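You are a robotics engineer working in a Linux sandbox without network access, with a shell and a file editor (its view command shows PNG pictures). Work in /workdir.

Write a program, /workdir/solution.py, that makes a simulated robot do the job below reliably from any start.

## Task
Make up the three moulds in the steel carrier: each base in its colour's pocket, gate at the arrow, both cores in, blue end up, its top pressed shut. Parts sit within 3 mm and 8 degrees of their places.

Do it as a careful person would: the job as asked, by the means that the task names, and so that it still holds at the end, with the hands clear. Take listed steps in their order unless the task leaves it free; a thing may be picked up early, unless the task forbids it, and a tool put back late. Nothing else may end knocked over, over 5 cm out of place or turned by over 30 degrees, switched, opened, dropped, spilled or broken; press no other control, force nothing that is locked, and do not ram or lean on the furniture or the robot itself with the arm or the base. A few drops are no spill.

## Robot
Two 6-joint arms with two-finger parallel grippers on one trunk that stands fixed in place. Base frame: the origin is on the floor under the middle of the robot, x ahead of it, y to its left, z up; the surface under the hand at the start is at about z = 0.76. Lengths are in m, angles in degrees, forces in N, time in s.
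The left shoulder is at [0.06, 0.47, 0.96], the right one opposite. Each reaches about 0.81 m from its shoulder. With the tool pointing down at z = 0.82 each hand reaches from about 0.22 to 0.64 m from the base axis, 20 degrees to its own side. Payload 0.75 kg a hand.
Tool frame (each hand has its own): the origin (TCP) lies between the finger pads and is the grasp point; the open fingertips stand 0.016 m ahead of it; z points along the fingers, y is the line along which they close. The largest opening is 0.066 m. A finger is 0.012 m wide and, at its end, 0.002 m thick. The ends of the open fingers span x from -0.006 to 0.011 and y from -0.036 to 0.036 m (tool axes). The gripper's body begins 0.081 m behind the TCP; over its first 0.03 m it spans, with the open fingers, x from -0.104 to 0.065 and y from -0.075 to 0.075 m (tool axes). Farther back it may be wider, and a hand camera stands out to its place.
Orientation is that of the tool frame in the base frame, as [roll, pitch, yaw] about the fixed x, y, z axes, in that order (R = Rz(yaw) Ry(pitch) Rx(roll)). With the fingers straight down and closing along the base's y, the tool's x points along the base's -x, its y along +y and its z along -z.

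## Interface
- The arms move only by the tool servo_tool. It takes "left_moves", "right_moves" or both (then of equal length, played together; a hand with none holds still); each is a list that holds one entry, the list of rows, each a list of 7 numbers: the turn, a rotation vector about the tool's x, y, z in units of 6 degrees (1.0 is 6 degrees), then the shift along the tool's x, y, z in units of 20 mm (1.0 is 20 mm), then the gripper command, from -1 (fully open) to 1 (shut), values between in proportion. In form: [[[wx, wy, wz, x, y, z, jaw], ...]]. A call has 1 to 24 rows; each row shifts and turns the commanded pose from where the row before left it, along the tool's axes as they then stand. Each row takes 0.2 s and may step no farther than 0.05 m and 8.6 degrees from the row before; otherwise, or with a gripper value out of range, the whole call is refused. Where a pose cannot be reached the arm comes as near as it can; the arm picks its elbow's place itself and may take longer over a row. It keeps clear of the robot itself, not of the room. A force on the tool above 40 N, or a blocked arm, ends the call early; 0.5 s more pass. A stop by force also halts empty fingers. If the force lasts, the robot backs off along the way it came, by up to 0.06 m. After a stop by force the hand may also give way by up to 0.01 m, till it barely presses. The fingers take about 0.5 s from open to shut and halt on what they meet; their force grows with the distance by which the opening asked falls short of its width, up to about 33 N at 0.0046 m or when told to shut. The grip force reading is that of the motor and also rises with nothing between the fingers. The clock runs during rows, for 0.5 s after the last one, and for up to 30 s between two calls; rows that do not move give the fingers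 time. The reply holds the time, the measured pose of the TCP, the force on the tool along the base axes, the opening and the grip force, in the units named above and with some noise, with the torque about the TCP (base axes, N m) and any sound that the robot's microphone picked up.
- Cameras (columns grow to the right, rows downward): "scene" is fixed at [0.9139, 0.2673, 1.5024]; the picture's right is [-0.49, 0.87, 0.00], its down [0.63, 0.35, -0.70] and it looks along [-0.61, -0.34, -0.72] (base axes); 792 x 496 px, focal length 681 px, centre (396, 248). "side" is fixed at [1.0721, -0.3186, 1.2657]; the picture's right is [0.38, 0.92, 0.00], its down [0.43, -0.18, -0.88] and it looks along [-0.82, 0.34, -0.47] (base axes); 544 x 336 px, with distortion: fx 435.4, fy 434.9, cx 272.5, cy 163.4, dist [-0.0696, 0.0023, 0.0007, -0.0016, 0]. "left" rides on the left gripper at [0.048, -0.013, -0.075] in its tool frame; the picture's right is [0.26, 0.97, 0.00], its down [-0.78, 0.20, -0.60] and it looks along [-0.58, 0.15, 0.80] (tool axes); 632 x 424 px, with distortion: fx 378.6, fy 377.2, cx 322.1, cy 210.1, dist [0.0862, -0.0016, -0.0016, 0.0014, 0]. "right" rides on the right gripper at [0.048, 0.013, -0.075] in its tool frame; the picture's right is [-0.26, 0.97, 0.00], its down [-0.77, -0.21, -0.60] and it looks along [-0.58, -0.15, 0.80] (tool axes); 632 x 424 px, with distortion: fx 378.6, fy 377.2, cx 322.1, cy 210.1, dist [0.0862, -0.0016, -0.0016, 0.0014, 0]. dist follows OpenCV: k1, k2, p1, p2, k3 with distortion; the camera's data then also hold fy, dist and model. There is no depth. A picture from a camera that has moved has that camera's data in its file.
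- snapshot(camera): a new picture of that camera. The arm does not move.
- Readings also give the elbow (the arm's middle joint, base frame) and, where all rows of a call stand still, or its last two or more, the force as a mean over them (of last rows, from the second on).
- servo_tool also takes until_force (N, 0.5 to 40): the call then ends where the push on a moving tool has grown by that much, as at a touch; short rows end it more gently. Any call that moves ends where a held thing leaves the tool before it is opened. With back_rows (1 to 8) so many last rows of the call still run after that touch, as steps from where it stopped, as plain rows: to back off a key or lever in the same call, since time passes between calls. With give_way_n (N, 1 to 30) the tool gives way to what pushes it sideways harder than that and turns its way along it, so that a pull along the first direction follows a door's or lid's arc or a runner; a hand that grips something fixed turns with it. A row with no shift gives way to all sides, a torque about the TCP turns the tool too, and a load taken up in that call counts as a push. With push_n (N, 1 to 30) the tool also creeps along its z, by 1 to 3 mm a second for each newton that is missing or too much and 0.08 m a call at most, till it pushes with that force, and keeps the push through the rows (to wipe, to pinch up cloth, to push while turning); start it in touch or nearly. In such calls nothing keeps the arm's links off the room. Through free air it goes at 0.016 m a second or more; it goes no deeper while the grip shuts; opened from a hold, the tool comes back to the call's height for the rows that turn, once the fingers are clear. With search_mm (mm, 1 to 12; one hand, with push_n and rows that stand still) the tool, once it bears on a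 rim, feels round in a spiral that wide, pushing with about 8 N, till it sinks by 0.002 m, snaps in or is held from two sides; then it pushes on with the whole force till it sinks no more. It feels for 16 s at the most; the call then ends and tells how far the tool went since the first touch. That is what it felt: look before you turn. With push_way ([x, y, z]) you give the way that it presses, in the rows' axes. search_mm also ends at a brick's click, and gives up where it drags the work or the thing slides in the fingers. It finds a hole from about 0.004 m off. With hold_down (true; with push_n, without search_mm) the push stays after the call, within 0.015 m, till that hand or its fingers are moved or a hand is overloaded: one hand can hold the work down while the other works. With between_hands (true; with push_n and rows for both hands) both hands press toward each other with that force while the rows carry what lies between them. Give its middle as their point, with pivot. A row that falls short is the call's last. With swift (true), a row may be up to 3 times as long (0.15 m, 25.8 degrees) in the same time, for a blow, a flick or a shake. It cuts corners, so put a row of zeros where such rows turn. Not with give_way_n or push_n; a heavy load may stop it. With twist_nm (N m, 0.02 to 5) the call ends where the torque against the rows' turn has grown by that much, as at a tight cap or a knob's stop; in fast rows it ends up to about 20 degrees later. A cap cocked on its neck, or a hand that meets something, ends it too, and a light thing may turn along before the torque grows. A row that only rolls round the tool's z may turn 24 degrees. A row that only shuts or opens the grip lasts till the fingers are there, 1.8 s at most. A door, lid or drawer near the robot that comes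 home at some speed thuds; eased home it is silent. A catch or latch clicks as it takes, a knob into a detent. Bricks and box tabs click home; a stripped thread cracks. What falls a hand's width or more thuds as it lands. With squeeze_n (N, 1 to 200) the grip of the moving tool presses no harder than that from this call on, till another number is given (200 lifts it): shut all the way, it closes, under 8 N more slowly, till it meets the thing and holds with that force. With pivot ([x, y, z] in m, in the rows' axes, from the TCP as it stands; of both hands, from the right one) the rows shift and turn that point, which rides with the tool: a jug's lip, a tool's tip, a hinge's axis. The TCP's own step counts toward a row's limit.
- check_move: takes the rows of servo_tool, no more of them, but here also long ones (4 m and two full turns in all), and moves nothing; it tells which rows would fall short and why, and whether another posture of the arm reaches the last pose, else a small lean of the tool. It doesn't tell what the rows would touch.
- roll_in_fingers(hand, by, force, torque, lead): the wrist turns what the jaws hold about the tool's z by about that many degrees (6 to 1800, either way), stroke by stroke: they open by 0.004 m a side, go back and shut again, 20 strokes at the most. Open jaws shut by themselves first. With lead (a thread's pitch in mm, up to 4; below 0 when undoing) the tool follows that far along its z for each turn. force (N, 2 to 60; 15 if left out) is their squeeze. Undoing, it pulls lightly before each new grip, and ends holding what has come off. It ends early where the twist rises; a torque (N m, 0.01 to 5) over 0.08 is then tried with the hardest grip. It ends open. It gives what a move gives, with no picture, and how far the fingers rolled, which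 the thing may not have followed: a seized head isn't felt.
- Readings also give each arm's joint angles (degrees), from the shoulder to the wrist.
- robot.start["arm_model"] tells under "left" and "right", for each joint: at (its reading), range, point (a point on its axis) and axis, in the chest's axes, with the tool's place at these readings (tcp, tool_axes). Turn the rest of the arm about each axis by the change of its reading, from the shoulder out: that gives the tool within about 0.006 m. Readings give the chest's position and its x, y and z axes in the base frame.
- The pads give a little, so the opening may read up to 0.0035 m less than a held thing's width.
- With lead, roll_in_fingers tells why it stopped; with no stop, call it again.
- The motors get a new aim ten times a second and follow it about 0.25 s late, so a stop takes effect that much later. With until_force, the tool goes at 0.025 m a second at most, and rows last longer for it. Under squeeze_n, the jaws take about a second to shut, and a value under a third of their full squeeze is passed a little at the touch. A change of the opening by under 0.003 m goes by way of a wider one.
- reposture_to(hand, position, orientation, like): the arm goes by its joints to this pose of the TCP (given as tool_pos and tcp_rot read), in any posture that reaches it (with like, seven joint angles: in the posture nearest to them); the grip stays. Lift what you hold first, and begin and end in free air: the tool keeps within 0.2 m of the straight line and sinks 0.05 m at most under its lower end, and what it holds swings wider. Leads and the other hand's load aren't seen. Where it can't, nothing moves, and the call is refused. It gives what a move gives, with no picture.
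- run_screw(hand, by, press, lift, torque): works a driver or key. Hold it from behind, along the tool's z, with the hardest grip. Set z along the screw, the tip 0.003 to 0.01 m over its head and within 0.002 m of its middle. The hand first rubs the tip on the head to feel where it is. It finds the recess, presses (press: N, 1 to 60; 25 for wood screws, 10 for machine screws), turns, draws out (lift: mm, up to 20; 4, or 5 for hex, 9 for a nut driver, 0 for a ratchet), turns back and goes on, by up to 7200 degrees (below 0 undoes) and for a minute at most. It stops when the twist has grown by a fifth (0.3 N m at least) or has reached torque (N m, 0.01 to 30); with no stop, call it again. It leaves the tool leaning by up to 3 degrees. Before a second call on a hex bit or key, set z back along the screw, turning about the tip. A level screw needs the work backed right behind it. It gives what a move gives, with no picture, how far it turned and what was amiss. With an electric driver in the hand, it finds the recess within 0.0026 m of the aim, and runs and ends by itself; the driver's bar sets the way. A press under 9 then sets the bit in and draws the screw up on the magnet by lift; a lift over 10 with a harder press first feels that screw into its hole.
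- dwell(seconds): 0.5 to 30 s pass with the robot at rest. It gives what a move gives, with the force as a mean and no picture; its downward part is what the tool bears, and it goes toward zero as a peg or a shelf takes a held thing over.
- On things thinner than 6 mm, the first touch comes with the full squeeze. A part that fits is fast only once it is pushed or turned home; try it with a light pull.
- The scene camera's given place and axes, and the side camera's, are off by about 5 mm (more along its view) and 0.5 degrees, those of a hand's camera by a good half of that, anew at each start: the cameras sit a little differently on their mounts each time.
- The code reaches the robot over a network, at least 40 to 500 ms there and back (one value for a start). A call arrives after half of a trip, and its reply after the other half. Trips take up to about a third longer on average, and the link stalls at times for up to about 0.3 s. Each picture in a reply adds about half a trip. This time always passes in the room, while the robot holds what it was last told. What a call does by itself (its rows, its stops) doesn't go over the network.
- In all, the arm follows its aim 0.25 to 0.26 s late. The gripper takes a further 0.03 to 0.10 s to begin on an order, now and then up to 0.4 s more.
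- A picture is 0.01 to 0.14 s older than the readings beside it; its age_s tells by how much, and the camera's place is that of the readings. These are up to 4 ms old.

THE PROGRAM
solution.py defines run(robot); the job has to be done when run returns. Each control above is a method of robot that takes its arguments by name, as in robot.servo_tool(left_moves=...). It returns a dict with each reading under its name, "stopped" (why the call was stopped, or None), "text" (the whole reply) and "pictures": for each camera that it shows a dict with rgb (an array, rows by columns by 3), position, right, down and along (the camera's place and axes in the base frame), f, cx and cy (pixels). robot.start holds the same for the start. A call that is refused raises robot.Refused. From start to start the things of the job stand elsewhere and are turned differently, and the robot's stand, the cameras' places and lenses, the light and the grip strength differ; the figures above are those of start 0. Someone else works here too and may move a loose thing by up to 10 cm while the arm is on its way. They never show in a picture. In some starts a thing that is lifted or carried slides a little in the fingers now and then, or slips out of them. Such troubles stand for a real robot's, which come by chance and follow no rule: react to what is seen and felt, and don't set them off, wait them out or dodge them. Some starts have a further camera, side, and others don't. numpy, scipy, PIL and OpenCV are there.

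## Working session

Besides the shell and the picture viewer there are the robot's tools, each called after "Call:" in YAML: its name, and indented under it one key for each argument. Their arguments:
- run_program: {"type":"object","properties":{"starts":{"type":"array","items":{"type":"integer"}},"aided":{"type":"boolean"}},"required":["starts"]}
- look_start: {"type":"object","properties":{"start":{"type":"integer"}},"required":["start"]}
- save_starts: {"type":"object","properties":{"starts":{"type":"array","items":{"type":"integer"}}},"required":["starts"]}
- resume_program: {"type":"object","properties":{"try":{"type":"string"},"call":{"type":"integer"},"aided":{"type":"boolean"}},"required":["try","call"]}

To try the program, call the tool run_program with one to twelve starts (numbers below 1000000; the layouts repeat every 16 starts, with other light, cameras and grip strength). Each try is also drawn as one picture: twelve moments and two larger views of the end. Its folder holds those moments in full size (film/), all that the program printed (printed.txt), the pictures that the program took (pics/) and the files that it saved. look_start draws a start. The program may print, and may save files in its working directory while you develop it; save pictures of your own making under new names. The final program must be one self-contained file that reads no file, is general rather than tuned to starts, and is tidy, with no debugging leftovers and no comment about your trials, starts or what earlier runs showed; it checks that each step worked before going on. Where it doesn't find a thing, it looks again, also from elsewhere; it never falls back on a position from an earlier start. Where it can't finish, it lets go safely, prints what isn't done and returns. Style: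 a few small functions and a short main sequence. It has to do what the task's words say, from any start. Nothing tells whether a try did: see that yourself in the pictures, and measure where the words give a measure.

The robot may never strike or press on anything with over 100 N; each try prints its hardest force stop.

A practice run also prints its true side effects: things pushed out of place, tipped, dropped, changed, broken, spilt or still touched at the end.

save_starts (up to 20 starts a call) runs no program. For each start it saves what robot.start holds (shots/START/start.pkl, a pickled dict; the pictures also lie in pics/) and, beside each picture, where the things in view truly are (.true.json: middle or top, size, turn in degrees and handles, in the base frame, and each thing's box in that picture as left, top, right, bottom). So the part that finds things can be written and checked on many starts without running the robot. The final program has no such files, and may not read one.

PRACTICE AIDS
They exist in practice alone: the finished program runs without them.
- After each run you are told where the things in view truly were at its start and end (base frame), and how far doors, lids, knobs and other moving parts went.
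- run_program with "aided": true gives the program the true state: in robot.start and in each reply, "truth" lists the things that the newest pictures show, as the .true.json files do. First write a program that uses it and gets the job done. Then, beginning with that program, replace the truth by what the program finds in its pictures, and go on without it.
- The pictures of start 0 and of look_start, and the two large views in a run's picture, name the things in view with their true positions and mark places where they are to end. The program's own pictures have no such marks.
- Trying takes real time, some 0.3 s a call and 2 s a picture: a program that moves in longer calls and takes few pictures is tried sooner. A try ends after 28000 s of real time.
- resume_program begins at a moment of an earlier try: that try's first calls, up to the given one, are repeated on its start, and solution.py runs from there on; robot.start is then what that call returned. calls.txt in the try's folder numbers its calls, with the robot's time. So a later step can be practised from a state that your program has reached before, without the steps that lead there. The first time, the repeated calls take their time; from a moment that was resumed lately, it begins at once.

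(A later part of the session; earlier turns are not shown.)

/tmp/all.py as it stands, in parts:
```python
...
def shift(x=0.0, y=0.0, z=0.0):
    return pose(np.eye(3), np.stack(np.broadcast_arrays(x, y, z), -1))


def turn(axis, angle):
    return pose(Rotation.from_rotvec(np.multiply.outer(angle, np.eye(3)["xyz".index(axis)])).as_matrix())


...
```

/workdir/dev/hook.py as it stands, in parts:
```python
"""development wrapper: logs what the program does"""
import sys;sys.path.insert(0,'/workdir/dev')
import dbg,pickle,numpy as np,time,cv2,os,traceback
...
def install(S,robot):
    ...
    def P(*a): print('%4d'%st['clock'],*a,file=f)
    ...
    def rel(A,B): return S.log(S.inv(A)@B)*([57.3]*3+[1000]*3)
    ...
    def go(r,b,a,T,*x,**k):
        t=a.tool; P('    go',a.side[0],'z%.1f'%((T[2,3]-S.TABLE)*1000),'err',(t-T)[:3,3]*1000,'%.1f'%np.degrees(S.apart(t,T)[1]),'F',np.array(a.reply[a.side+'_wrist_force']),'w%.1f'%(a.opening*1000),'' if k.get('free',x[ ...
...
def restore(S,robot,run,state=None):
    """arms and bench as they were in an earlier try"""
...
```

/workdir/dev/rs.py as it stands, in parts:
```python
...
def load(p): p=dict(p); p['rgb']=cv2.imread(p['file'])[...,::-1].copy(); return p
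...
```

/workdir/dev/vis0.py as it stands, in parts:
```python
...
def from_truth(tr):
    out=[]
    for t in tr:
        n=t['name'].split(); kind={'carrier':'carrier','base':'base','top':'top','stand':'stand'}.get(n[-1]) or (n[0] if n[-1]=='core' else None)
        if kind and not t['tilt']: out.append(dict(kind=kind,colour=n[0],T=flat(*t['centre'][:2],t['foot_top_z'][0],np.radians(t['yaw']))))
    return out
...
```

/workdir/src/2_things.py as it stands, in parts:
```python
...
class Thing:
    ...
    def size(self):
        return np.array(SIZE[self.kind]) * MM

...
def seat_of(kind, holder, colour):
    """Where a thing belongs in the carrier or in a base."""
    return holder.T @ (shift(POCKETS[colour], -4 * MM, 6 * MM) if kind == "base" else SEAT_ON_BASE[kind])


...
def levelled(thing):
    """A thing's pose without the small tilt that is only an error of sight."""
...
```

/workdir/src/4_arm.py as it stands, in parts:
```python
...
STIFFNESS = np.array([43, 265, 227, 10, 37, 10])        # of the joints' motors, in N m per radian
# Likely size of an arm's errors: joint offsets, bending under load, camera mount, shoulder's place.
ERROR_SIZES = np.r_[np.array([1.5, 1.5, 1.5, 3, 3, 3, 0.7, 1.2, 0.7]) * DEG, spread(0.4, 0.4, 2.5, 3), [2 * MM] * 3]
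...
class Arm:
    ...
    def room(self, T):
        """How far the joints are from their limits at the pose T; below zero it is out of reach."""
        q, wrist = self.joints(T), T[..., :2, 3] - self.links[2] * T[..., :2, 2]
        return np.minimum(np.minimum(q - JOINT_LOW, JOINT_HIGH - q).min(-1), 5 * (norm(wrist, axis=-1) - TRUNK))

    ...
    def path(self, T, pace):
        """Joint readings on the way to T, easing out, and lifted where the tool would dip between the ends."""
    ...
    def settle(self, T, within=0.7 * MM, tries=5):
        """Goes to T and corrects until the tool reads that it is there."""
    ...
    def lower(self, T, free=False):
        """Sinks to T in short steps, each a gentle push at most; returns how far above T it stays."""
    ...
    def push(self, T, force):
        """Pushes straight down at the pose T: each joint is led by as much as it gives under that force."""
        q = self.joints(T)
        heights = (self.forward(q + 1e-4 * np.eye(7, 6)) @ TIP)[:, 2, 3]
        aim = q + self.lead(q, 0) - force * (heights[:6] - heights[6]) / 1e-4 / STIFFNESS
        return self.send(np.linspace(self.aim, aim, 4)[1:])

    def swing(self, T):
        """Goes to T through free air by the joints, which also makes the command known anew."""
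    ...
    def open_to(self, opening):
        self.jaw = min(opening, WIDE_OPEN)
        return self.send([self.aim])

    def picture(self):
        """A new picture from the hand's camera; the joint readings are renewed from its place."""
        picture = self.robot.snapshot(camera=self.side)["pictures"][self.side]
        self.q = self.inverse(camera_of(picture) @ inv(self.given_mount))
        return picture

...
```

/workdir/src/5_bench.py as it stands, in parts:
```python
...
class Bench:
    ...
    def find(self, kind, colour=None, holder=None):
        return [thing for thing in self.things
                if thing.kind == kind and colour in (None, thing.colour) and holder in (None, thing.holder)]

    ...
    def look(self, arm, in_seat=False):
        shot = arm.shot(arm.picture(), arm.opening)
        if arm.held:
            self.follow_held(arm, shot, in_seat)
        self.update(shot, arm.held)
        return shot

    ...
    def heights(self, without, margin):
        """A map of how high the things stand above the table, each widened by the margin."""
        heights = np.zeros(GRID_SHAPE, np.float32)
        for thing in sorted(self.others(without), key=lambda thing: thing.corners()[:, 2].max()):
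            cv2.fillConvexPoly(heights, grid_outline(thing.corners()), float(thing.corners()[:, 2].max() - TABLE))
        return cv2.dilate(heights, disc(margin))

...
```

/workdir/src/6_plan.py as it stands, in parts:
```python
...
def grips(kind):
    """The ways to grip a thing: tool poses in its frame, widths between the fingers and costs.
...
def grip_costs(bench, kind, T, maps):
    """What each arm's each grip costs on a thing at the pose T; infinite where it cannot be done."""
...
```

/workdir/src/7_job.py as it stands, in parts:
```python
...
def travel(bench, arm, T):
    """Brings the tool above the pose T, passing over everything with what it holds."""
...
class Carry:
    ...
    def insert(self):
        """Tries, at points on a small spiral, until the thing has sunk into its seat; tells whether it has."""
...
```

```bash
cd /workdir; awk '$1+0>=940 && $1+0<=1001' runs/015_start29/log.txt | cut -c1-220
```

```text
 946     go l z93.8 err [-4.6 11.  -4.6] 0.6 F [-3.8 10.3 -0.5] w66.3 
 946   look 153 topi 1.00[ 1.  -0.4 -0.1]
 946     identify top/pi [308.3 -93.2  10.5] y59 t0 s1.00 
 948     go l z45.0 err [-1.1  2.2 -2.8] 0.3 F [  5.  -14.3  -2.2] w56.2 
 948   look 154 topi 1.00[-0.3  0.2 -0. ]
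 949     go l z41.9 err [-0.6  2.4 -2.4] 0.4 F [-3.7 11.3  1.2] w56.2 
 950     go l z41.9 err [-0.1  1.8 -2.6] 0.2 F [-4.5 10.9  1. ] w56.2 
 952     go l z33.3 err [ 0.3 -0.3 -1.1] 0.2 F [-2.9  6.8  1.3] w56.2 
 953     go l z26.2 err [-1.3  1.7 -2.7] 0.4 F [-0.7  3.1  2.7] w56.2 
 954     go l z22.7 err [-0.7 -0.7 -2. ] 0.2 F [ 0.2 -1.7  1.8] w56.2 
 956     jaw 0.0 -> 45.6 F32
 956   picked
 957     go l z50.5 err [-1.6  2.2 -2.7] 0.5 F [-0.6  0.3 -3.9] w45.6 
 957     held 0.93 [ 1.5  0.6  0.2] [-0.4  0.1  0.1]
 957   look 155 
 957     miss [  -0.1   -0.3  151.3  -89.6 -292.8   -4.1] TRUE tilt 0 yaw 58.0 z 37 rel [ -92. -292.] est [ -89.6 -292.8] z 37.7
 959     go l z97.5 err [ 0.5  2.  -3.1] 0.6 F [ 0.8 -1.6 -4.1] w45.6 
 970     go l z97.5 err [ 1.2 -0.7  0.3] 0.2 F [ 4.9 -4.3 -2.7] w45.6 
 970     held 0.97 [-0.2 -0.   0. ] [ 0.4 -0.1 -0. ]
 970   look 156 cast 0.72[-0.3  0.7  0.4] babr 0.98[-0.3  0.7  0.4] nabl 0.96[-0.3  0.7  0.4] brbl 1.00[-0.3  0.7  0.4] tobr 0.98[-0.4  0.7  0.4]
 970     miss [  0.1  -0.5  -0.   -1.3 -75.8  45.4] TRUE tilt 0 yaw -93.0 z 87 rel [ -2. -75.] est [ -1.4 -75.8] z 87.7
 972     go l z97.9 err [ 1.8 -0.8  0.8] 0.3 F [ 6.3 -5.4 -1. ] w45.6 
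 972     held 0.99 [ 0.   0.  -0.1] [-0.2  0.1 -0. ]
 972   look 157 
 972     miss [ 0.3  0.1 -0.2  1.7 -0.9 47.1] TRUE tilt 0 yaw -93.0 z 89 rel [ 2. -1.] est [ 1.7 -0.9] z 89.4
 974     go l z70.3 err [ 1.1 -0.1 -1.5] 0.3 F [ 0.  -0.9  1.4] w45.6 
 975     go l z70.3 err [-0.2 -1.1 -2. ] 0.4 F [ 2.1 -1.1 -3.9] w45.6 
 976     go l z70.3 err [ 0.7  0.5 -0.2] 0.0 F [ 5.5 -4.7 -2.5] w45.6 
 977     go l z70.3 err [ 0.8  0.4 -0.1] 0.1 F [ 4.3 -3.2 -2.2] w45.6 
 978     go l z70.3 err [-1.5  2.   0.4] 0.6 F [ 4.6 -1.7 -3.9] w45.6 
 978     held 0.99 [ 0.  0.  0.] [-0.1 -0.   0. ]
 978   look 158 
 978     miss [ 0.3  0.6 -0.  -1.5  1.8 18.8] TRUE tilt 1 yaw -93.0 z 61 rel [-1.  2.] est [-1.4  1.8] z 61.1
 979     go l z70.3 err [-0.6  1.2  0.5] 0.3 F [ 2.9 -1.  -2.3] w45.6 
 980     go l z70.3 err [-0.3  1.1 -1.9] 0.2 F [-0.2  0.7  1.6] w45.6 
 982     go l z70.3 err [ 1.6 -0.9  2.3] 0.4 F [-1.2  0.9 -4.6] w45.6 
 983     go l z70.3 err [-2.2  0.9 -1.6] 0.6 F [-0.5  0.9  0.9] w45.6 
 984     go l z70.3 err [ 2.6 -2.1  1.5] 0.5 F [ 0.2 -1.  -4.2] w45.6 
 984     held 0.98 [-0.  0. -0.] [ 0.1  0.1 -0. ]
 984   look 159 
 984     miss [-0.3 -0.4  0.   3.  -2.6 19.6] TRUE tilt 0 yaw -93.0 z 61 rel [ 3. -2.] est [ 2.9 -2.5] z 61.9
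 985     go l z70.3 err [-0.   0.2  2. ] 0.2 F [ 6.4 -4.7 -2.7] w45.6 
 986     go l z70.3 err [-0.2  0.6  0. ] 0.1 F [ 0.7  0.2  1.8] w45.6 
 987     go l z70.3 err [ 1.1 -1.3  0.2] 0.3 F [-4.9  3.4  0.7] w45.6 
 988     go l z70.3 err [ 0.4 -0.4 -0.2] 0.3 F [ 5.6 -4.9 -2.4] w45.6 
 988     held 0.97 [ 0. -0.  0.] [-0.1 -0.1  0. ]
 988   look 160 
 988     miss [-0.2  0.1  0.2  0.5 -0.7 17.7] TRUE tilt 0 yaw -93.0 z 60 rel [ 1. -1.] est [ 0.5 -0.7] z 60.0
 990     go l z70.3 err [ 0.5  0.1 -0.1] 0.2 F [ 5.3 -3.4 -3.2] w45.6 
 990     held 0.99 [-0. -0.  0.] [-0. -0. -0.]
 990   look 161 
 990     miss [-0.2  0.1  0.2  0.6 -0.3 17.9] TRUE tilt 0 yaw -93.0 z 60 rel [ 1.  0.] est [ 0.6 -0.2] z 60.1
 992     go l z64.2 err [-0.3 -0.2 -1.6] 0.3 F [ 1.5 -0.6  1.8] w45.6 contact
 993     go l z56.6 err [-1.1  0.8 -2.2] 0.3 F [-1.6  1.   0.8] w45.6 contact
 994     go l z49.3 err [-0.7  0.6  3.6] 0.3 F [-3.   2.2  8.2] w45.6 contact
 995     go l z49.3 err [-0.5  0.3  3.6] 0.1 F [-3.7  3.8  9. ] w45.6 contact
 995     held 0.99 [-0.  0. -0.] [ 0.1  0.1  0. ]
 995   look 162 
 995     miss [ 0.1 -0.  -0.2 -0.3 -0.1  0.6] TRUE tilt 0 yaw -94.0 z 43 rel [ 0.  0.] est [-0.3 -0.1] z 42.9
 997     jaw 55.8 -> 56.5 F0
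 999     go l z79.4 err [ 0.4 -0.3  1.1] 0.2 F [ 0.2 -0.4 -3.8] w56.5 
1000     go l z100.9 err [-0.4 -0.5  1.3] 0.2 F [ 5.7 -4.  -0.9] w66.0 
1000   look 163 cast 0.92[ 0.1  0.3  0.3] brbl 0.76[ 0.1  0.3  0.5] bapi 0.97[ 0.1  0.3  0.5] nabl 0.96[ 0.1  0.3  0.5] topi 0.99[-0.1  0.3  0.9]
1000   PLACED top/pi [ 395.5  202.8   43.2] y-93 t0 s0.99 in pink [ 0.   0.  -0.1  0.  -0.2  0.4] TRUE tilt 0 yaw -94.0 z 43 rel [ 0.  0.] est [-0.2 -0. ] z 43.2
1000 NO MOVE
```

```bash
cd /workdir; cat > solution.py <<'E'
import sys;sys.path.insert(0,'/workdir/dev')
import hook,dbg,numpy as np
def run(robot):
    S=dbg.load(); st=hook.install(S,robot); B=hook.restore(S,robot,'015_start29',177)
    from itertools import product
    MM,DEG=S.MM,S.DEG
    arm=B.arms[0]
    def tr(name):
        T=st['truth']; T=T['things'] if isinstance(T,dict) else T
        return [(t['name'][:12],t['centre'],t['tilt'],t['foot_top_z']) for t in T if name in t['name']]
    def press(top,x,y,forces):
        touches=[(abs(pitch)+30*np.exp(-room/(6*DEG)),T) for heading,pitch in product(range(0,360,30),range(-30,31,5))
          for T in [S.shift(x,y,top.size[2])@S.turn('z',heading*DEG)@S.DOWN@S.turn('y',pitch*DEG)@S.inv(S.TIP)] if (room:=arm.room(S.levelled(top)@T))>0]
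        touch=min(touches,key=lambda o:o[0])[1]
        arm.jaw=S.WIDE_OPEN
        S.travel(B,arm,S.shift(z=40*MM)@S.levelled(top)@touch); B.look(arm)
        home=S.seat_of('top',top.holder,top.colour)@touch
        arm.open_to(0); arm.settle(S.shift(z=6*MM)@home,2*MM); arm.go(home,4*MM,free=False)
        for f in forces:
            if not arm.push(home,f): break
        arm.picture(); S.P('under load',tr('top'))
        arm.go(S.shift(z=40*MM)@home,10*MM); arm.open_to(S.WIDE_OPEN)
        if not arm.aim_known: arm.swing(arm.tool)
        B.look(arm)
        S.P('RESULT',x,y,forces,S.rel(S.seat_of('top',top.holder,top.colour),top.T),tr('top'))
    top=B.find('top','pink')[0]
    press(top,0,-3*MM,(10,20,30,40,46,52))
    press(top,0,-22*MM,(10,20,30,36))
    press(top,0,24*MM,(10,20,30,36))
    press(top,14*MM,0,(10,20,30,36))
    press(top,-14*MM,0,(10,20,30,36))
E
```

```text
(no output)
```

Call:
resume_program:
  try: "015_start29"
  call: 751
  aided: true

```text
start 29: the program ran to its end; ended at 1216 s after 68 calls; force stops 1, the hardest at 40 N; side effects: none; picture: runs/016_start29/film.png
truly, at the start (base frame, m): steel mould carrier middle [0.399, 0.126, 0.767], turned -93.0 degrees; pink mould base middle [0.279, 0.189, 0.774], turned -89.0 degrees; broad blue-tipped core middle [0.426, -0.075, 0.781], turned -90.0 degrees; narrow blue-tipped core middle [0.386, -0.075, 0.781], turned -90.0 degrees; brown mould base middle [0.284, 0.052, 0.774], turned -76.0 degrees; broad blue-tipped core middle [0.47, -0.059, 0.776], turned -98.0 degrees; narrow blue-tipped core middle [0.359, -0.02, 0.776], turned -134.0 degrees; purple mould base middle [0.319, 0.362, 0.774], turned -108.0 degrees; broad blue-tipped core middle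 [0.472, -0.116, 0.776], turned -74.0 degrees; narrow blue-tipped core middle [0.315, -0.157, 0.776], turned 96.0 degrees; pink mould top middle [0.299, -0.25, 0.77], turned -102.0 degrees; brown mould top middle [0.275, -0.042, 0.77], turned -85.0 degrees; purple mould top middle [0.318, -0.107, 0.77], turned -91.0 degrees; core stand middle [0.406, -0.115, 0.767], turned -90.0 degrees; bench scale tare button middle [0.534, -0.225, 0.779], slid to -0.0 (shut 0.0, open 0.002); talc tin lid middle [0.545, 0.2, 0.778], turned -90.0 degrees
truly, at the end (base frame, m): steel mould carrier middle [0.398, 0.126, 0.767], turned -93.0 degrees; pink mould base middle [0.397, 0.201, 0.78], turned -93.0 degrees; broad blue-tipped core middle [0.403, 0.2, 0.79], turned 87.0 degrees; narrow blue-tipped core middle [0.374, 0.054, 0.79], turned -93.0 degrees; brown mould base middle [0.393, 0.127, 0.78], turned -93.0 degrees; broad blue-tipped core middle [0.395, 0.052, 0.79], turned 87.0 degrees; narrow blue-tipped core middle [0.379, 0.128, 0.79], turned -93.0 degrees; purple mould base middle [0.389, 0.053, 0.78], turned -93.0 degrees; broad blue-tipped core middle [0.399, 0.126, 0.79], turned 87.0 degrees; narrow blue-tipped core middle [0.382, 0.202, 0.79], turned -93.0 degrees; pink mould top middle [0.397, 0.201, 0.803], turned -93.0 degrees; brown mould top middle [0.393, 0.127, 0.802], turned -93.0 degrees; purple mould top middle [0.389, 0.053, 0.802], turned -93.0 degrees; talc tin lid middle [0.545, 0.2, 0.778], turned -90.0 degrees; talc tin middle [0.545, 0.2, 0.771], turned -90.0 degrees; wax ring middle [0.546, 0.081, 0.767], turned -82.0 degrees
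truly, parts that move: bench scale tare button slides from 0 (shut) to 2 (open) mm: -0 at the start, -0 to -0 on the way, -0 at the end; power switch turns from 0 (shut) to 90 (open) degrees: 90 at the start, 90 to 90 on the way, 90 at the end; emergency stop slides from 0 (shut) to 7 (open) mm: 0 at the start, 0 to 0 on the way, 0 at the end; zero key slides from 0 (shut) to 2 (open) mm: -0 at the start, -0 to -0 on the way, -0 at the end
```

```bash
cd /workdir; grep -v "    go " runs/016_start29/log.txt | cut -c1-330
```

```text
1141   look 1 cast 0.98[-0.2  0.8  0.2] brbl 0.76[-0.2  0.8  0.2] bapi 1.00[-0.1  0.8  0.2] nabl 0.96[-0.2  0.9  0.2] topi 1.00[-0.2  0.8  0.3]
1143     jaw 0.0 -> 0.0 F25
1147     push 10 tip [ 392.5  204.6   52.2] moved [-0.  -0.1 -0.   0.4  0.2  0.6] F [ 2.7 -0.8  8.3] M [ 0.   0.2  0. ] dq [-0.1 -0.2  0.1 -0.2  0.2 -0. ]
1148     push 20 tip [ 392.5  204.5   52.1] moved [-0.  -0.  -0.  -0.  -0.1  0.1] F [ 6.4 -2.6 17.8] M [ 1.   1.5  0.4] dq [-0.1  0.7  0.7 -0.4  0.3  0. ]
1149     push 30 tip [ 392.3  204.6   51.9] moved [ 0.1  0.1 -0.1  0.2  0.2  0.2] F [ 7.8 -5.1 23.1] M [-0.3  0.1 -0.5] dq [-0.1  1.7  1.3 -0.4  0.4 -0.1]
1151     push 40 tip [ 392.3  204.6   51.8] moved [ 0.2  0.1 -0.1 -0.1  0.1  0.2] F [11.3 -7.1 32.8] M [-1.1  0.7 -0.9] dq [-0.2  2.6  1.9 -0.3  0.5 -0.3]
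1152    STOP stopped in row 3 (left hand): the force on the tool passed its limit at 40 N (the readings are from after the stop); the commanded pose is now the measured one
1152     push 46 tip [ 391.   205.5   52.5] moved [-0.1  0.2 -0.1  1.3  0.8 -0.7] F [-2.3  1.9  6.1] M [ 0.   0.1  0.1] dq [ 0.  -1.2 -0.3  0.  -0.   0. ]
1152 under load [('pink mould t', [0.398, 0.201, 0.803], 0, [0.793, 0.813]), ('brown mould ', [0.393, 0.127, 0.802], 0, [0.792, 0.812]), ('purple mould', [0.389, 0.053, 0.802], 0, [0.792, 0.812])]
1155     jaw 66.0 -> 65.9 F0
1156   look 2 cast 1.00[-0.2  0.3  0. ] brbl 0.76[-0.2  0.3  0.1] bapi 1.00[-0.2  0.3  0.1] nabl 0.96[-0.2  0.3  0.1] topi 1.00[-0.3  0.2  0.1]
1156 RESULT 0 -0.003 (10, 20, 30, 40, 46, 52) [-0.   0.   0.   0.1 -0.6  1.2] [('pink mould t', [0.398, 0.201, 0.803], 0, [0.793, 0.813]), ('brown mould ', [0.393, 0.127, 0.802], 0, [0.792, 0.812]), ('purple mould', [0.389, 0.053, 0.802], 0, [0.792, 0.812])]
1158   look 3 cast 0.95[-0.2 -0.3 -0. ] brbl 0.76[-0.3 -0.2 -0.1] bapi 0.98[-0.3 -0.2 -0.1] nabl 0.96[-0.3 -0.2 -0.1] topi 0.99[-0.2 -0.2 -0.2]
1159     jaw 0.0 -> 0.3 F26
1163     push 10 tip [ 373.1  205.7   52.3] moved [-0.  -0.1 -0.   0.1  0.   0.1] F [ 2.4 -0.9  7. ] M [-0.1  0.2  0.5] dq [-0.1 -0.1 -0.1 -0.1  0.5 -0. ]
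1165     push 20 tip [ 372.8  205.8   52. ] moved [ 0.   0.1  0.   0.2  0.1  0.3] F [ 5.5 -3.4 16. ] M [ 0.2 -0.1  0.1] dq [-0.1  0.8  0.5 -0.2  0.5 -0.1]
1166     push 30 tip [ 372.7  205.8   51.9] moved [ 0.1 -0.  -0.1  0.1  0.1  0.1] F [ 6.1 -5.2 21.6] M [-2.3 -1.  -0.2] dq [-0.2  1.7  1.  -0.3  0.7 -0.1]
1167     push 36 tip [ 372.5  205.8   51.8] moved [-0.  -0.  -0.2  0.2 -0.   0.1] F [11.1 -6.8 27.6] M [-1.  -0.4  0.5] dq [-0.1  2.3  1.4 -0.4  0.7  0.2]
1167 under load [('pink mould t', [0.397, 0.201, 0.803], 0, [0.793, 0.814]), ('brown mould ', [0.393, 0.127, 0.802], 0, [0.792, 0.812]), ('purple mould', [0.389, 0.053, 0.802], 0, [0.792, 0.812])]
1171     jaw 66.0 -> 66.0 F0
1171   look 4 cast 0.94[ 0.1 -0.2  0.2] brbl 0.76[ 0.  -0.1  0.2] bapi 0.97[ 0.  -0.1  0.2] nabl 0.96[ 0.  -0.2  0.2] topi 0.99[ 0.  -0.1  0.2]
1171 RESULT 0 -0.022 (10, 20, 30, 36) [ 0.   0.  -0.   0.1 -0.5  1.2] [('pink mould t', [0.398, 0.201, 0.803], 0, [0.793, 0.813]), ('brown mould ', [0.393, 0.127, 0.802], 0, [0.792, 0.812]), ('purple mould', [0.389, 0.053, 0.802], 0, [0.792, 0.812])]
1173   look 5 cast 0.96[ 0.6  0.5 -0. ] brbl 0.76[ 0.7  0.6 -0.1] bapi 0.99[ 0.7  0.6 -0.1] nabl 0.96[ 0.7  0.6 -0.1] topi 0.99[ 0.7  0.6 -0.1]
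1174     jaw 0.0 -> 0.0 F26
1178     push 10 tip [ 420.8  202.3   52.4] moved [ 0.   0.1 -0.   0.6  0.6  1.7] F [ 3.1 -2.9  8.1] M [-1.5 -1.3  0.2] dq [-0.1 -0.4  0.4 -0.   0.3 -0.1]
1180     push 20 tip [ 420.8  202.3   52.3] moved [-0.  -0.1 -0.   0.1  0.   0.1] F [10.4 -6.8 15. ] M [ 0.2  1.3  0.3] dq [-0.   0.7  0.9 -0.3  0.5 -0. ]
1181     push 30 tip [ 420.7  202.2   52.2] moved [ 0.2 -0.1 -0.1  0.1 -0.   0.1] F [13.6 -7.7 21.6] M [-0.7  0.   0.5] dq [-0.1  1.8  1.4 -0.4  0.9 -0. ]
1182     push 36 tip [ 420.7  202.3   52. ] moved [ 0.1  0.1 -0.1  0.   0.2  0.2] F [14.5 -8.3 27.2] M [-0.4  0.3  0.1] dq [-0.2  2.3  1.7 -0.3  0.9 -0.1]
1182 under load [('pink mould t', [0.397, 0.201, 0.803], 0, [0.793, 0.813]), ('brown mould ', [0.393, 0.127, 0.802], 0, [0.792, 0.812]), ('purple mould', [0.389, 0.053, 0.802], 0, [0.792, 0.812])]
1186     jaw 66.0 -> 65.8 F0
1186   look 6 cast 0.95[-0.3 -0.3 -0.1] brbl 0.76[-0.4 -0.3 -0. ] bapi 0.99[-0.4 -0.3 -0. ] nabl 0.96[-0.4 -0.3 -0. ] topi 0.99[-0.4 -0.3  0. ]
1186 RESULT 0 0.024 (10, 20, 30, 36) [ 0.   0.  -0.1  0.1 -0.5  1.2] [('pink mould t', [0.397, 0.201, 0.803], 0, [0.793, 0.813]), ('brown mould ', [0.393, 0.127, 0.802], 0, [0.792, 0.812]), ('purple mould', [0.389, 0.053, 0.802], 0, [0.792, 0.812])]
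1187   look 7 cast 0.95[-0.4  0.  -0.1] brbl 0.76[-0.4  0.1 -0.1] bapi 1.00[-0.4  0.1 -0.1] nabl 0.96[-0.4  0.  -0.1] topi 1.00[-0.4  0.1 -0.1]
1189     jaw 0.0 -> 0.0 F23
1193     push 10 tip [ 392.9  190.2   52.3] moved [ 0.1 -0.1 -0.1 -0.1 -0.1  0.1] F [ 1.4 -1.7  7.8] M [-0.3  0.2  0.2] dq [ 0.1 -0.2  0.1 -0.2  0.1  0.2]
1195     push 20 tip [ 392.8  190.2   52.1] moved [-0.  -0.  -0.   0.1 -0.   0.2] F [ 4.3 -2.8 17.1] M [ 0.6  1.1 -0.1] dq [ 0.1  0.8  0.7 -0.4  0.2  0.3]
1196     push 30 tip [ 392.8  190.2   51.9] moved [ 0.3 -0.1  0.   0.1  0.1  0.2] F [10.3 -7.2 24.5] M [ 0.6  1.3 -0.1] dq [ 0.   1.9  1.  -0.4  0.6  0.1]
1197     push 36 tip [ 392.6  190.3   52. ] moved [ 0.1 -0.  -0.1  0.2  0.1 -0.1] F [ 8.4 -4.9 29.1] M [-1.1 -0.3  0.1] dq [-0.   2.5  1.3 -0.4  0.8  0.1]
1197 under load [('pink mould t', [0.397, 0.201, 0.803], 0, [0.793, 0.813]), ('brown mould ', [0.393, 0.127, 0.802], 0, [0.792, 0.812]), ('purple mould', [0.389, 0.053, 0.802], 0, [0.792, 0.812])]
1201     jaw 66.0 -> 66.0 F0
1201   look 8 cast 0.96[ 0.1  0.1 -0. ] brbl 0.76[ 0.3  0.1 -0.1] bapi 1.00[ 0.3  0.1 -0.1] nabl 0.96[ 0.3  0.2 -0.1] topi 1.00[ 0.3  0.2 -0.2]
1201 RESULT 0.014 0 (10, 20, 30, 36) [ 0.   0.  -0.   0.  -0.4  1. ] [('pink mould t', [0.397, 0.201, 0.803], 0, [0.793, 0.813]), ('brown mould ', [0.393, 0.127, 0.802], 0, [0.792, 0.812]), ('purple mould', [0.389, 0.053, 0.802], 0, [0.792, 0.812])]
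1202   look 9 cast 0.98[ 0.1 -0.1 -0.1] brbl 0.76[ 0.  -0.1 -0. ] bapi 1.00[ 0.  -0.1 -0. ] nabl 0.96[ 0.  -0.1 -0. ] topi 1.00[ 0.  -0.1  0. ]
1204     jaw 0.0 -> 0.1 F22
1208     push 10 tip [ 396.3  218.2   52.3] moved [ 0.1 -0.3 -0.   0.1  0.   0.2] F [ 6.5 -2.4 10.4] M [ 0.8  1.9  0. ] dq [ 0.  -0.3  0.3 -0.4  0.1  0.3]
1209     push 20 tip [ 396.2  218.3   52.1] moved [ 0.2 -0.1  0.   0.2  0.1  0.1] F [ 8.  -4.2 15.5] M [-1.  -0.2  0.5] dq [-0.   0.8  0.7 -0.4  0.5  0.2]
1211     push 30 tip [ 396.1  218.4   52. ] moved [-0.  -0.  -0.   0.1  0.1  0.1] F [ 8.7 -4.1 20.9] M [-0.2 -0.1  0.1] dq [-0.   1.7  1.2 -0.6  0.6  0.2]
1212     push 36 tip [ 396.   218.4   51.9] moved [ 0.   0.1 -0.1  0.  -0.   0.2] F [12.8 -6.9 27.8] M [-0.4  0.1  0. ] dq [-0.1  2.2  1.7 -0.7  0.5  0.2]
1212 under load [('pink mould t', [0.397, 0.201, 0.803], 0, [0.793, 0.813]), ('brown mould ', [0.393, 0.127, 0.802], 0, [0.792, 0.812]), ('purple mould', [0.389, 0.053, 0.802], 0, [0.792, 0.812])]
1215     jaw 66.0 -> 66.0 F0
1215   look 10 cast 0.98[-0.1 -0.2 -0.1] brbl 0.76[-0.2 -0.2 -0.1] bapi 1.00[-0.2 -0.2 -0.1] nabl 0.96[-0.2 -0.2 -0.1] topi 1.00[-0.2 -0.2 -0. ]
1215 RESULT -0.014 0 (10, 20, 30, 36) [ 0.  -0.  -0.1  0.  -0.5  1.1] [('pink mould t', [0.397, 0.201, 0.803], 0, [0.793, 0.813]), ('brown mould ', [0.393, 0.127, 0.802], 0, [0.792, 0.812]), ('purple mould', [0.389, 0.053, 0.802], 0, [0.792, 0.812])]
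```

```bash
cd /workdir; cat > solution.py <<'E'
import sys;sys.path.insert(0,'/workdir/dev')
import hook,dbg,numpy as np
def run(robot):
    S=dbg.load(); st=hook.install(S,robot); B=hook.restore(S,robot,'015_start29',177)
    from itertools import product
    MM,DEG=S.MM,S.DEG
    arm=B.arms[0]
    def tr(name):
        T=st['truth']; T=T['things'] if isinstance(T,dict) else T
        return [(t['name'][:14],t['centre'],t['tilt']) for t in T if name in t['name'] or 'core' in t['name']]
    for colour in 'pink','brown':
        top=B.find('top',colour)[0]
        h=B.heights(top,2*MM)*0
        costs=S.grip_costs(B,'top',S.levelled(top),(h,h,h)).reshape(2,-1)[0]
        g=S.grips('top'); k=costs.argmin(); grip,w=g[0][k],g[1][k]
        arm.jaw=S.WIDE_OPEN
        S.travel(B,arm,S.shift(z=45*MM)@S.levelled(top)@grip); B.look(arm)
        T=S.levelled(top)@grip
        arm.jaw=w+10*MM
        arm.settle(S.shift(z=19*MM)@T,1.5*MM); arm.lower(T,free=True); arm.settle(T,1.2*MM,4)
        arm.open_to(0)
        T=arm.tool
        for z in 2,4,6,9,13,18,24:
            arm.go(S.shift(z=z*MM)@T,4*MM,free=False); arm.picture(); S.P('LIFT',z,tr(colour))
        for z in 12,6,3,0,-2,-4:
            arm.go(S.shift(z=z*MM)@T,4*MM,free=False); arm.picture(); S.P('DOWN',z,tr(colour))
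        arm.open_to(w+10*MM); arm.go(S.shift(z=45*MM)@T,10*MM); arm.open_to(S.WIDE_OPEN); B.look(arm)
        S.P('RESULT',S.rel(S.seat_of('top',top.holder,top.colour),top.T),tr(colour))
E
```

```text
(no output)
```

Call:
resume_program:
  try: "015_start29"
  call: 751
  aided: true

```text
start 29: the program ran to its end; ended at 1216 s after 76 calls; force stops 0; side effects: none; picture: runs/017_start29/film.png
truly, at the start (base frame, m): steel mould carrier middle [0.399, 0.126, 0.767], turned -93.0 degrees; pink mould base middle [0.279, 0.189, 0.774], turned -89.0 degrees; broad blue-tipped core middle [0.426, -0.075, 0.781], turned -90.0 degrees; narrow blue-tipped core middle [0.386, -0.075, 0.781], turned -90.0 degrees; brown mould base middle [0.284, 0.052, 0.774], turned -76.0 degrees; broad blue-tipped core middle [0.47, -0.059, 0.776], turned -98.0 degrees; narrow blue-tipped core middle [0.359, -0.02, 0.776], turned -134.0 degrees; purple mould base middle [0.319, 0.362, 0.774], turned -108.0 degrees; broad blue-tipped core middle [0.472, -0.116, 0.776], turned -74.0 degrees; narrow blue-tipped core middle [0.315, -0.157, 0.776], turned 96.0 degrees; pink mould top middle [0.299, -0.25, 0.77], turned -102.0 degrees; brown mould top middle [0.275, -0.042, 0.77], turned -85.0 degrees; purple mould top middle [0.318, -0.107, 0.77], turned -91.0 degrees; core stand middle [0.406, -0.115, 0.767], turned -90.0 degrees; bench scale tare button middle [0.534, -0.225, 0.779], slid to -0.0 (shut 0.0, open 0.002); talc tin lid middle [0.545, 0.2, 0.778], turned -90.0 degrees
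truly, at the end (base frame, m): steel mould carrier middle [0.398, 0.126, 0.767], turned -93.0 degrees; pink mould base middle [0.398, 0.2, 0.78], turned -93.0 degrees; brown mould base middle [0.395, 0.126, 0.78], turned -93.0 degrees; purple mould base middle [0.389, 0.053, 0.78], turned -93.0 degrees; pink mould top middle [0.398, 0.2, 0.802], turned -94.0 degrees; brown mould top middle [0.401, 0.118, 0.814], turned -99.0 degrees; purple mould top middle [0.389, 0.053, 0.802], turned -93.0 degrees; wax ring middle [0.546, 0.081, 0.767], turned -82.0 degrees; talc tin lid middle [0.545, 0.2, 0.778], turned -90.0 degrees; wax ring middle [0.541, 0.04, 0.767], turned -104.0 degrees; talc tin middle [0.545, 0.2, 0.771], turned -90.0 degrees; steel ring tray middle [0.55, 0.03, 0.768], turned -88.0 degrees; core stand middle [0.405, -0.114, 0.767], turned -89.0 degrees; wax offcut middle [0.652, 0.097, 0.764], turned -50.0 degrees; wax offcut middle [0.681, 0.229, 0.767], turned -80.0 degrees; rubber stamp middle [0.54, -0.34, 0.796], turned -84.0 degrees
truly, parts that move: bench scale tare button slides from 0 (shut) to 2 (open) mm: -0 at the start, -0 to -0 on the way, -0 at the end; power switch turns from 0 (shut) to 90 (open) degrees: 90 at the start, 90 to 90 on the way, 90 at the end
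```

```bash
cd /workdir; cat runs/017_start29/log.txt | sed "s/blue-tip//g; s/ mould//g; s/0\.\([0-9]\)/.\1/g" | cut -c1-330
```

```text
1141     go l z101.3 err [ .7  .3  1.7] .4 F [ .3 -1.1  1.9] w66.0 
1141   look 1 cast .98[-.3  .7  0. ] brbl .76[-.2  .7  0. ] bapi .99[-.2  .8 -0. ] nabl .96[-.2  .8 -0. ] topi .99[-.2  .7  0. ]
1143     go l z75.3 err [ .7  .1  .8] .2 F [ 1.8 -.4  2.6] w55.9 
1144     go l z7.2 err [ .3 -1.2 -0. ] .2 F [ 1.  -.1  2.7] w55.9 
1145     go l z64.1 err [-.9 -.3  .5] .1 F [ 1.2 -1.1  2. ] w55.9 
1147     go l z58.6 err [-.8 -.2 -1. ] .2 F [-1.9  .3  1.7] w55.9 
1148     jaw .0 -> 45.3 F33
1149     go l z59.5 err [-.1  .7 -1.3] .3 F [ 0.   .2 -4.5] w45.3 contact
1149 LIFT 2 [('pink bas', [.398, .201, .78], 0), ('pink top', [.398, .201, .804], 0)]
1151     go l z61.5 err [-1.1  1.1 -2.5] .5 F [ 1.8 -1.7 -4.4] w45.3 contact
1151 LIFT 4 [('pink bas', [.398, .201, .781], 1), ('pink top', [.397, .201, .805], 1)]
1152     go l z63.5 err [-1.5  1.2 -2.8] .6 F [ 3.1 -3.1 -4.1] w45.3 contact
1152 LIFT 6 [('pink bas', [.398, .201, .78], 0), ('pink top', [.396, .201, .807], 1)]
1154     go l z66.5 err [-1.1  .5 -2.6] .5 F [-.2 -.3 -4.6] w45.3 contact
1154 LIFT 9 [('pink bas', [.398, .201, .78], 0), ('pink top', [.397, .201, .81], 1)]
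1155     go l z7.5 err [ .1  1.4 -2.9] .4 F [ .1 -1.  -3.8] w45.3 contact
1155 LIFT 13 [('pink bas', [.398, .201, .78], 0), ('pink top', [.397, .201, .813], 1)]
1157     go l z75.5 err [-0.   1.3 -2.8] .5 F [ .1  .3 -4.5] w45.3 contact
1157 LIFT 18 [('pink bas', [.398, .201, .78], 0), ('pink top', [.398, .201, .818], 1)]
1158     go l z81.5 err [-.5  .9 -2.3] .5 F [ .4  0.  -5. ] w45.3 contact
1158 LIFT 24 [('pink bas', [.398, .201, .78], 0), ('pink top', [.397, .201, .825], 1)]
1160     go l z69.5 err [ .5  .2 -.6] .4 F [ 1.1  .2  1.3] w45.3 contact
1160 DOWN 12 [('pink bas', [.398, .201, .78], 0), ('pink top', [.398, .2, .814], 1)]
1162     go l z63.5 err [ .5  .2 -.5] .3 F [ 2.3 -.3  2.8] w45.3 contact
1162 DOWN 6 [('pink bas', [.398, .201, .78], 0), ('pink top', [.398, .2, .809], 1)]
1163     go l z6.5 err [ .2  .3 -.8] .4 F [ .6  0.   1.6] w45.3 contact
1163 DOWN 3 [('pink bas', [.398, .201, .78], 0), ('pink top', [.398, .2, .806], 1)]
1164     go l z57.5 err [ .1  .3  .5] .1 F [ 1.3 -.6  .2] w45.3 contact
1164 DOWN 0 [('pink bas', [.398, .201, .78], 0), ('pink top', [.398, .2, .804], 0)]
1166     go l z55.5 err [ .4 -.2  1.6] .2 F [ 1.   1.4  8.6] w45.3 contact
1166 DOWN -2 [('pink bas', [.398, .2, .78], 0), ('pink top', [.398, .2, .803], 0)]
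1167     go l z53.5 err [ .5  .2  2.7] .2 F [-.8  3.1 1.8] w45.3 contact
1167 DOWN -4 [('pink bas', [.398, .2, .78], 0), ('pink top', [.398, .2, .802], 0)]
1170     jaw 55.8 -> 56.4 F0
1171     go l z102.5 err [-1.2  .3 -2.2] .3 F [-1.1  .1 -3.4] w56.4 
1173     jaw 66.0 -> 65.9 F0
1173   look 2 cast .98[-.2 -.6 -.3] brbl .76[-.1 -.6 -.5] bapi .99[-.1 -.6 -.5] nabl .96[-.1 -.5 -.5] topi .99[ 0.  -.6 -.7]
1173 RESULT [-0.  -0.  -.1  .1 -.4  .9] [('pink bas', [.398, .2, .78], 0), ('pink top', [.398, .2, .802], 0)]
1183     go l z99.9 err [-1.2  1.3 -.9] .4 F [-3.9  5.3  1.2] w65.9 
1183   look 3 cast .86[ .1  .3  .2] babr .88[ .1  .3  .3] nabl .96[ .1  .3  .3] brbl 1.00[ .1  .3  .3] tobr .88[ .2  .4  .5]
1184     go l z74.4 err [ .8  .5 -.3] .4 F [ .9 -1.   2.1] w55.9 
1186     go l z68.1 err [-.2  .8 -.4] .3 F [-.2 -.6  1.7] w55.9 
1187     go l z61.6 err [-.2  .3 -.9] .3 F [-1.1  1.1  2.2] w55.9 
1188     go l z55.4 err [ .4 -.4  1.3] .4 F [ .6 -.8  1.6] w55.9 
1190     jaw .0 -> 45.1 F33
1191     go l z58.4 err [ .1 -.7  1. ] .3 F [ 4.  -3.7 -3.1] w45.1 contact
1191 LIFT 2 [('brown ba', [.393, .127, .781], 1), ('brown to', [.393, .126, .805], 0), ('core stand', [.405, -.114, .767], 0)]
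1192     go l z6.4 err [ .4  .6 -.8] .3 F [-1.8  1.9  0. ] w45.1 contact
1192 LIFT 4 [('brown ba', [.393, .127, .78], 0), ('brown to', [.394, .127, .805], 0), ('core stand', [.405, -.114, .767], 0)]
1194     go l z62.4 err [-.4 -.4 -.3] .4 F [ .1 -.2 -4.5] w45.1 contact
1194 LIFT 6 [('brown ba', [.393, .127, .78], 0), ('brown to', [.393, .127, .808], 0), ('core stand', [.405, -.114, .767], 0)]
1195     go l z65.4 err [ 0.   .1  .3] .2 F [ .6 -2.1 -4.3] w45.1 contact
1195 LIFT 9 [('brown ba', [.393, .127, .78], 0), ('brown to', [.394, .127, .811], 0), ('core stand', [.405, -.114, .767], 0)]
1196     go l z69.4 err [-.2  .6 -.7] .3 F [ 1.3 -1.5 -4.6] w45.1 contact
1196 LIFT 13 [('brown ba', [.393, .127, .78], 0), ('brown to', [.394, .128, .815], 0), ('core stand', [.405, -.114, .767], 0)]
1198     go l z74.4 err [ .2  1.1 -.2] .2 F [-.4  .1 -4.6] w45.1 contact
1198 LIFT 18 [('brown ba', [.393, .127, .78], 0), ('brown to', [.394, .128, .819], 0), ('core stand', [.405, -.114, .767], 0)]
1199     go l z8.4 err [-.9  .5 -1.3] .2 F [ .3  .3 -4.8] w45.1 contact
1199 LIFT 24 [('brown ba', [.393, .127, .78], 0), ('brown to', [.393, .127, .825], 0), ('core stand', [.405, -.114, .767], 0)]
1201     go l z68.4 err [ 3.6 -3.8  3.6] .8 F [-4.1  2.7  .1] w45.1 contact
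1201 DOWN 12 [('brown ba', [.393, .127, .78], 0), ('brown to', [.397, .123, .818], 1), ('core stand', [.405, -.114, .767], 0)]
1203     go l z62.4 err [ 3.1 -2.7  7.3] 1.1 F [ 1.  -2.7 13.2] w45.1 contact
1203 DOWN 6 [('brown ba', [.393, .127, .78], 0), ('brown to', [.397, .124, .816], 1), ('core stand', [.405, -.114, .767], 0)]
1205     go l z59.4 err [ 3.4 -2.9 1.4] 1.3 F [-4.6  2.  1.9] w45.1 contact
1205 DOWN 3 [('brown ba', [.394, .127, .78], 0), ('brown to', [.397, .123, .816], 1), ('core stand', [.405, -.114, .767], 0)]
1207     go l z56.4 err [ 4.1 -4.1 13.5] 1.6 F [-5.9  5.6 14.5] w45.1 contact
1207 DOWN 0 [('brown ba', [.394, .126, .78], 0), ('brown to', [.398, .122, .816], 1), ('core stand', [.405, -.114, .767], 0)]
1209     go l z54.4 err [ 4.4 -4.  15.2] 2.0 F [-1.8  1.3 19.8] w45.1 contact
1209 DOWN -2 [('brown ba', [.394, .126, .78], 0), ('brown to', [.398, .123, .815], 1), ('core stand', [.405, -.114, .767], 0)]
1211     go l z52.4 err [ 5.4 -4.6 16.9] 1.8 F [-8.1  7.  18.4] w45.1 contact
1211 DOWN -4 [('brown ba', [.394, .126, .78], 0), ('brown to', [.399, .122, .815], 1), ('core stand', [.405, -.114, .767], 0)]
1213     jaw 55.8 -> 56.4 F0
1215     go l z101.4 err [-1.2 -.8  0. ] .5 F [ .4 -.9 -2.9] w56.4 
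1216     jaw 66.0 -> 65.9 F0
1216   look 4 
1216 RESULT [ .1 -0.  -0.  -.1  .1  .3] [('brown ba', [.395, .126, .78], 0), ('brown to', [.401, .118, .814], 24), ('core stand', [.405, -.114, .767], 0)]
```

```bash
cd /workdir; cat > solution.py <<'E'
import sys;sys.path.insert(0,'/workdir/dev')
import hook,dbg,numpy as np
def run(robot):
    S=dbg.load(); st=hook.install(S,robot); B=hook.restore(S,robot,'015_start29',177)
    from itertools import product
    MM,DEG=S.MM,S.DEG
    arm=B.arms[0]
    def tr(name):
        T=st['truth']; T=T['things'] if isinstance(T,dict) else T
        return [(t['name'][:12],t['centre'],t['tilt'],t['foot_top_z']) for t in T if name in t['name'] or 'carrier' in t['name']]
    def press(top,r):
        touches=[(abs(pitch)+30*np.exp(-room/(6*DEG)),T) for heading,pitch in product(range(0,360,30),range(-30,31,5))
          for T in [S.shift(0,-3*MM,top.size[2])@S.turn('z',heading*DEG)@S.DOWN@S.turn('y',pitch*DEG)@S.inv(S.TIP)] if (room:=arm.room(S.levelled(top)@T))>0]
        touch=min(touches,key=lambda o:o[0])[1]
        arm.jaw=S.WIDE_OPEN
        S.travel(B,arm,S.shift(z=40*MM)@S.levelled(top)@touch); B.look(arm)
        home=S.seat_of('top',top.holder,top.colour)@touch
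        arm.open_to(0); arm.settle(S.shift(z=6*MM)@home,2*MM); arm.go(home,4*MM,free=False)
        for f in (10,20): arm.push(home,f)
        for x,y in (1,0),(0,1),(-1,0),(0,-1),(1,0),(0,0):
            if not arm.push(S.shift(x*r,y*r)@home,20): break
            arm.picture(); S.P('under load',tr('pink'))
        arm.push(home,30)
        arm.go(S.shift(z=40*MM)@home,10*MM); arm.open_to(S.WIDE_OPEN)
        if not arm.aim_known: arm.swing(arm.tool)
        B.look(arm)
        S.P('RESULT',r,S.rel(S.seat_of('top',top.holder,top.colour),top.T),tr('pink'))
    top=B.find('top','pink')[0]
    press(top,3*MM)
    press(top,5*MM)
    press(top,7*MM)
E
```

```text
(no output)
```

Call:
resume_program:
  try: "015_start29"
  call: 751
  aided: true

```text
start 29: the program ran to its end; ended at 1208 s after 70 calls; force stops 0; side effects: none; picture: runs/018_start29/film.png
truly, at the start (base frame, m): steel mould carrier middle [0.399, 0.126, 0.767], turned -93.0 degrees; pink mould base middle [0.279, 0.189, 0.774], turned -89.0 degrees; broad blue-tipped core middle [0.426, -0.075, 0.781], turned -90.0 degrees; narrow blue-tipped core middle [0.386, -0.075, 0.781], turned -90.0 degrees; brown mould base middle [0.284, 0.052, 0.774], turned -76.0 degrees; broad blue-tipped core middle [0.47, -0.059, 0.776], turned -98.0 degrees; narrow blue-tipped core middle [0.359, -0.02, 0.776], turned -134.0 degrees; purple mould base middle [0.319, 0.362, 0.774], turned -108.0 degrees; broad blue-tipped core middle [0.472, -0.116, 0.776], turned -74.0 degrees; narrow blue-tipped core middle [0.315, -0.157, 0.776], turned 96.0 degrees; pink mould top middle [0.299, -0.25, 0.77], turned -102.0 degrees; brown mould top middle [0.275, -0.042, 0.77], turned -85.0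 degrees; purple mould top middle [0.318, -0.107, 0.77], turned -91.0 degrees; core stand middle [0.406, -0.115, 0.767], turned -90.0 degrees; bench scale tare button middle [0.534, -0.225, 0.779], slid to -0.0 (shut 0.0, open 0.002); talc tin lid middle [0.545, 0.2, 0.778], turned -90.0 degrees
truly, at the end (base frame, m): steel mould carrier middle [0.398, 0.126, 0.767], turned -93.0 degrees; pink mould base middle [0.397, 0.201, 0.78], turned -93.0 degrees; brown mould base middle [0.393, 0.127, 0.78], turned -93.0 degrees; purple mould base middle [0.389, 0.053, 0.78], turned -93.0 degrees; pink mould top middle [0.397, 0.2, 0.803], turned -93.0 degrees; brown mould top middle [0.393, 0.127, 0.802], turned -93.0 degrees; purple mould top middle [0.389, 0.053, 0.802], turned -93.0 degrees; talc tin lid middle [0.545, 0.2, 0.778], turned -90.0 degrees; talc tin middle [0.545, 0.2, 0.771], turned -90.0 degrees; wax ring middle [0.546, 0.081, 0.767], turned -82.0 degrees; wax ring middle [0.541, 0.04, 0.767], turned -104.0 degrees; steel ring tray middle [0.55, 0.03, 0.768], turned -88.0 degrees; wax offcut middle [0.652, 0.097, 0.764], turned -50.0 degrees; wax offcut middle [0.681, 0.229, 0.767], turned -80.0 degrees; power switch middle [0.495, 0.472, 0.964], turned to 90.0 degrees (shut 0.0, open 90.0); scrap wax tub middle [0.7, 0.21, 0.787], turned -95.0 degrees
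truly, parts that move: bench scale tare button slides from 0 (shut) to 2 (open) mm: -0 at the start, -0 to -0 on the way, -0 at the end; power switch turns from 0 (shut) to 90 (open) degrees: 90 at the start, 90 to 90 on the way, 90 at the end
```

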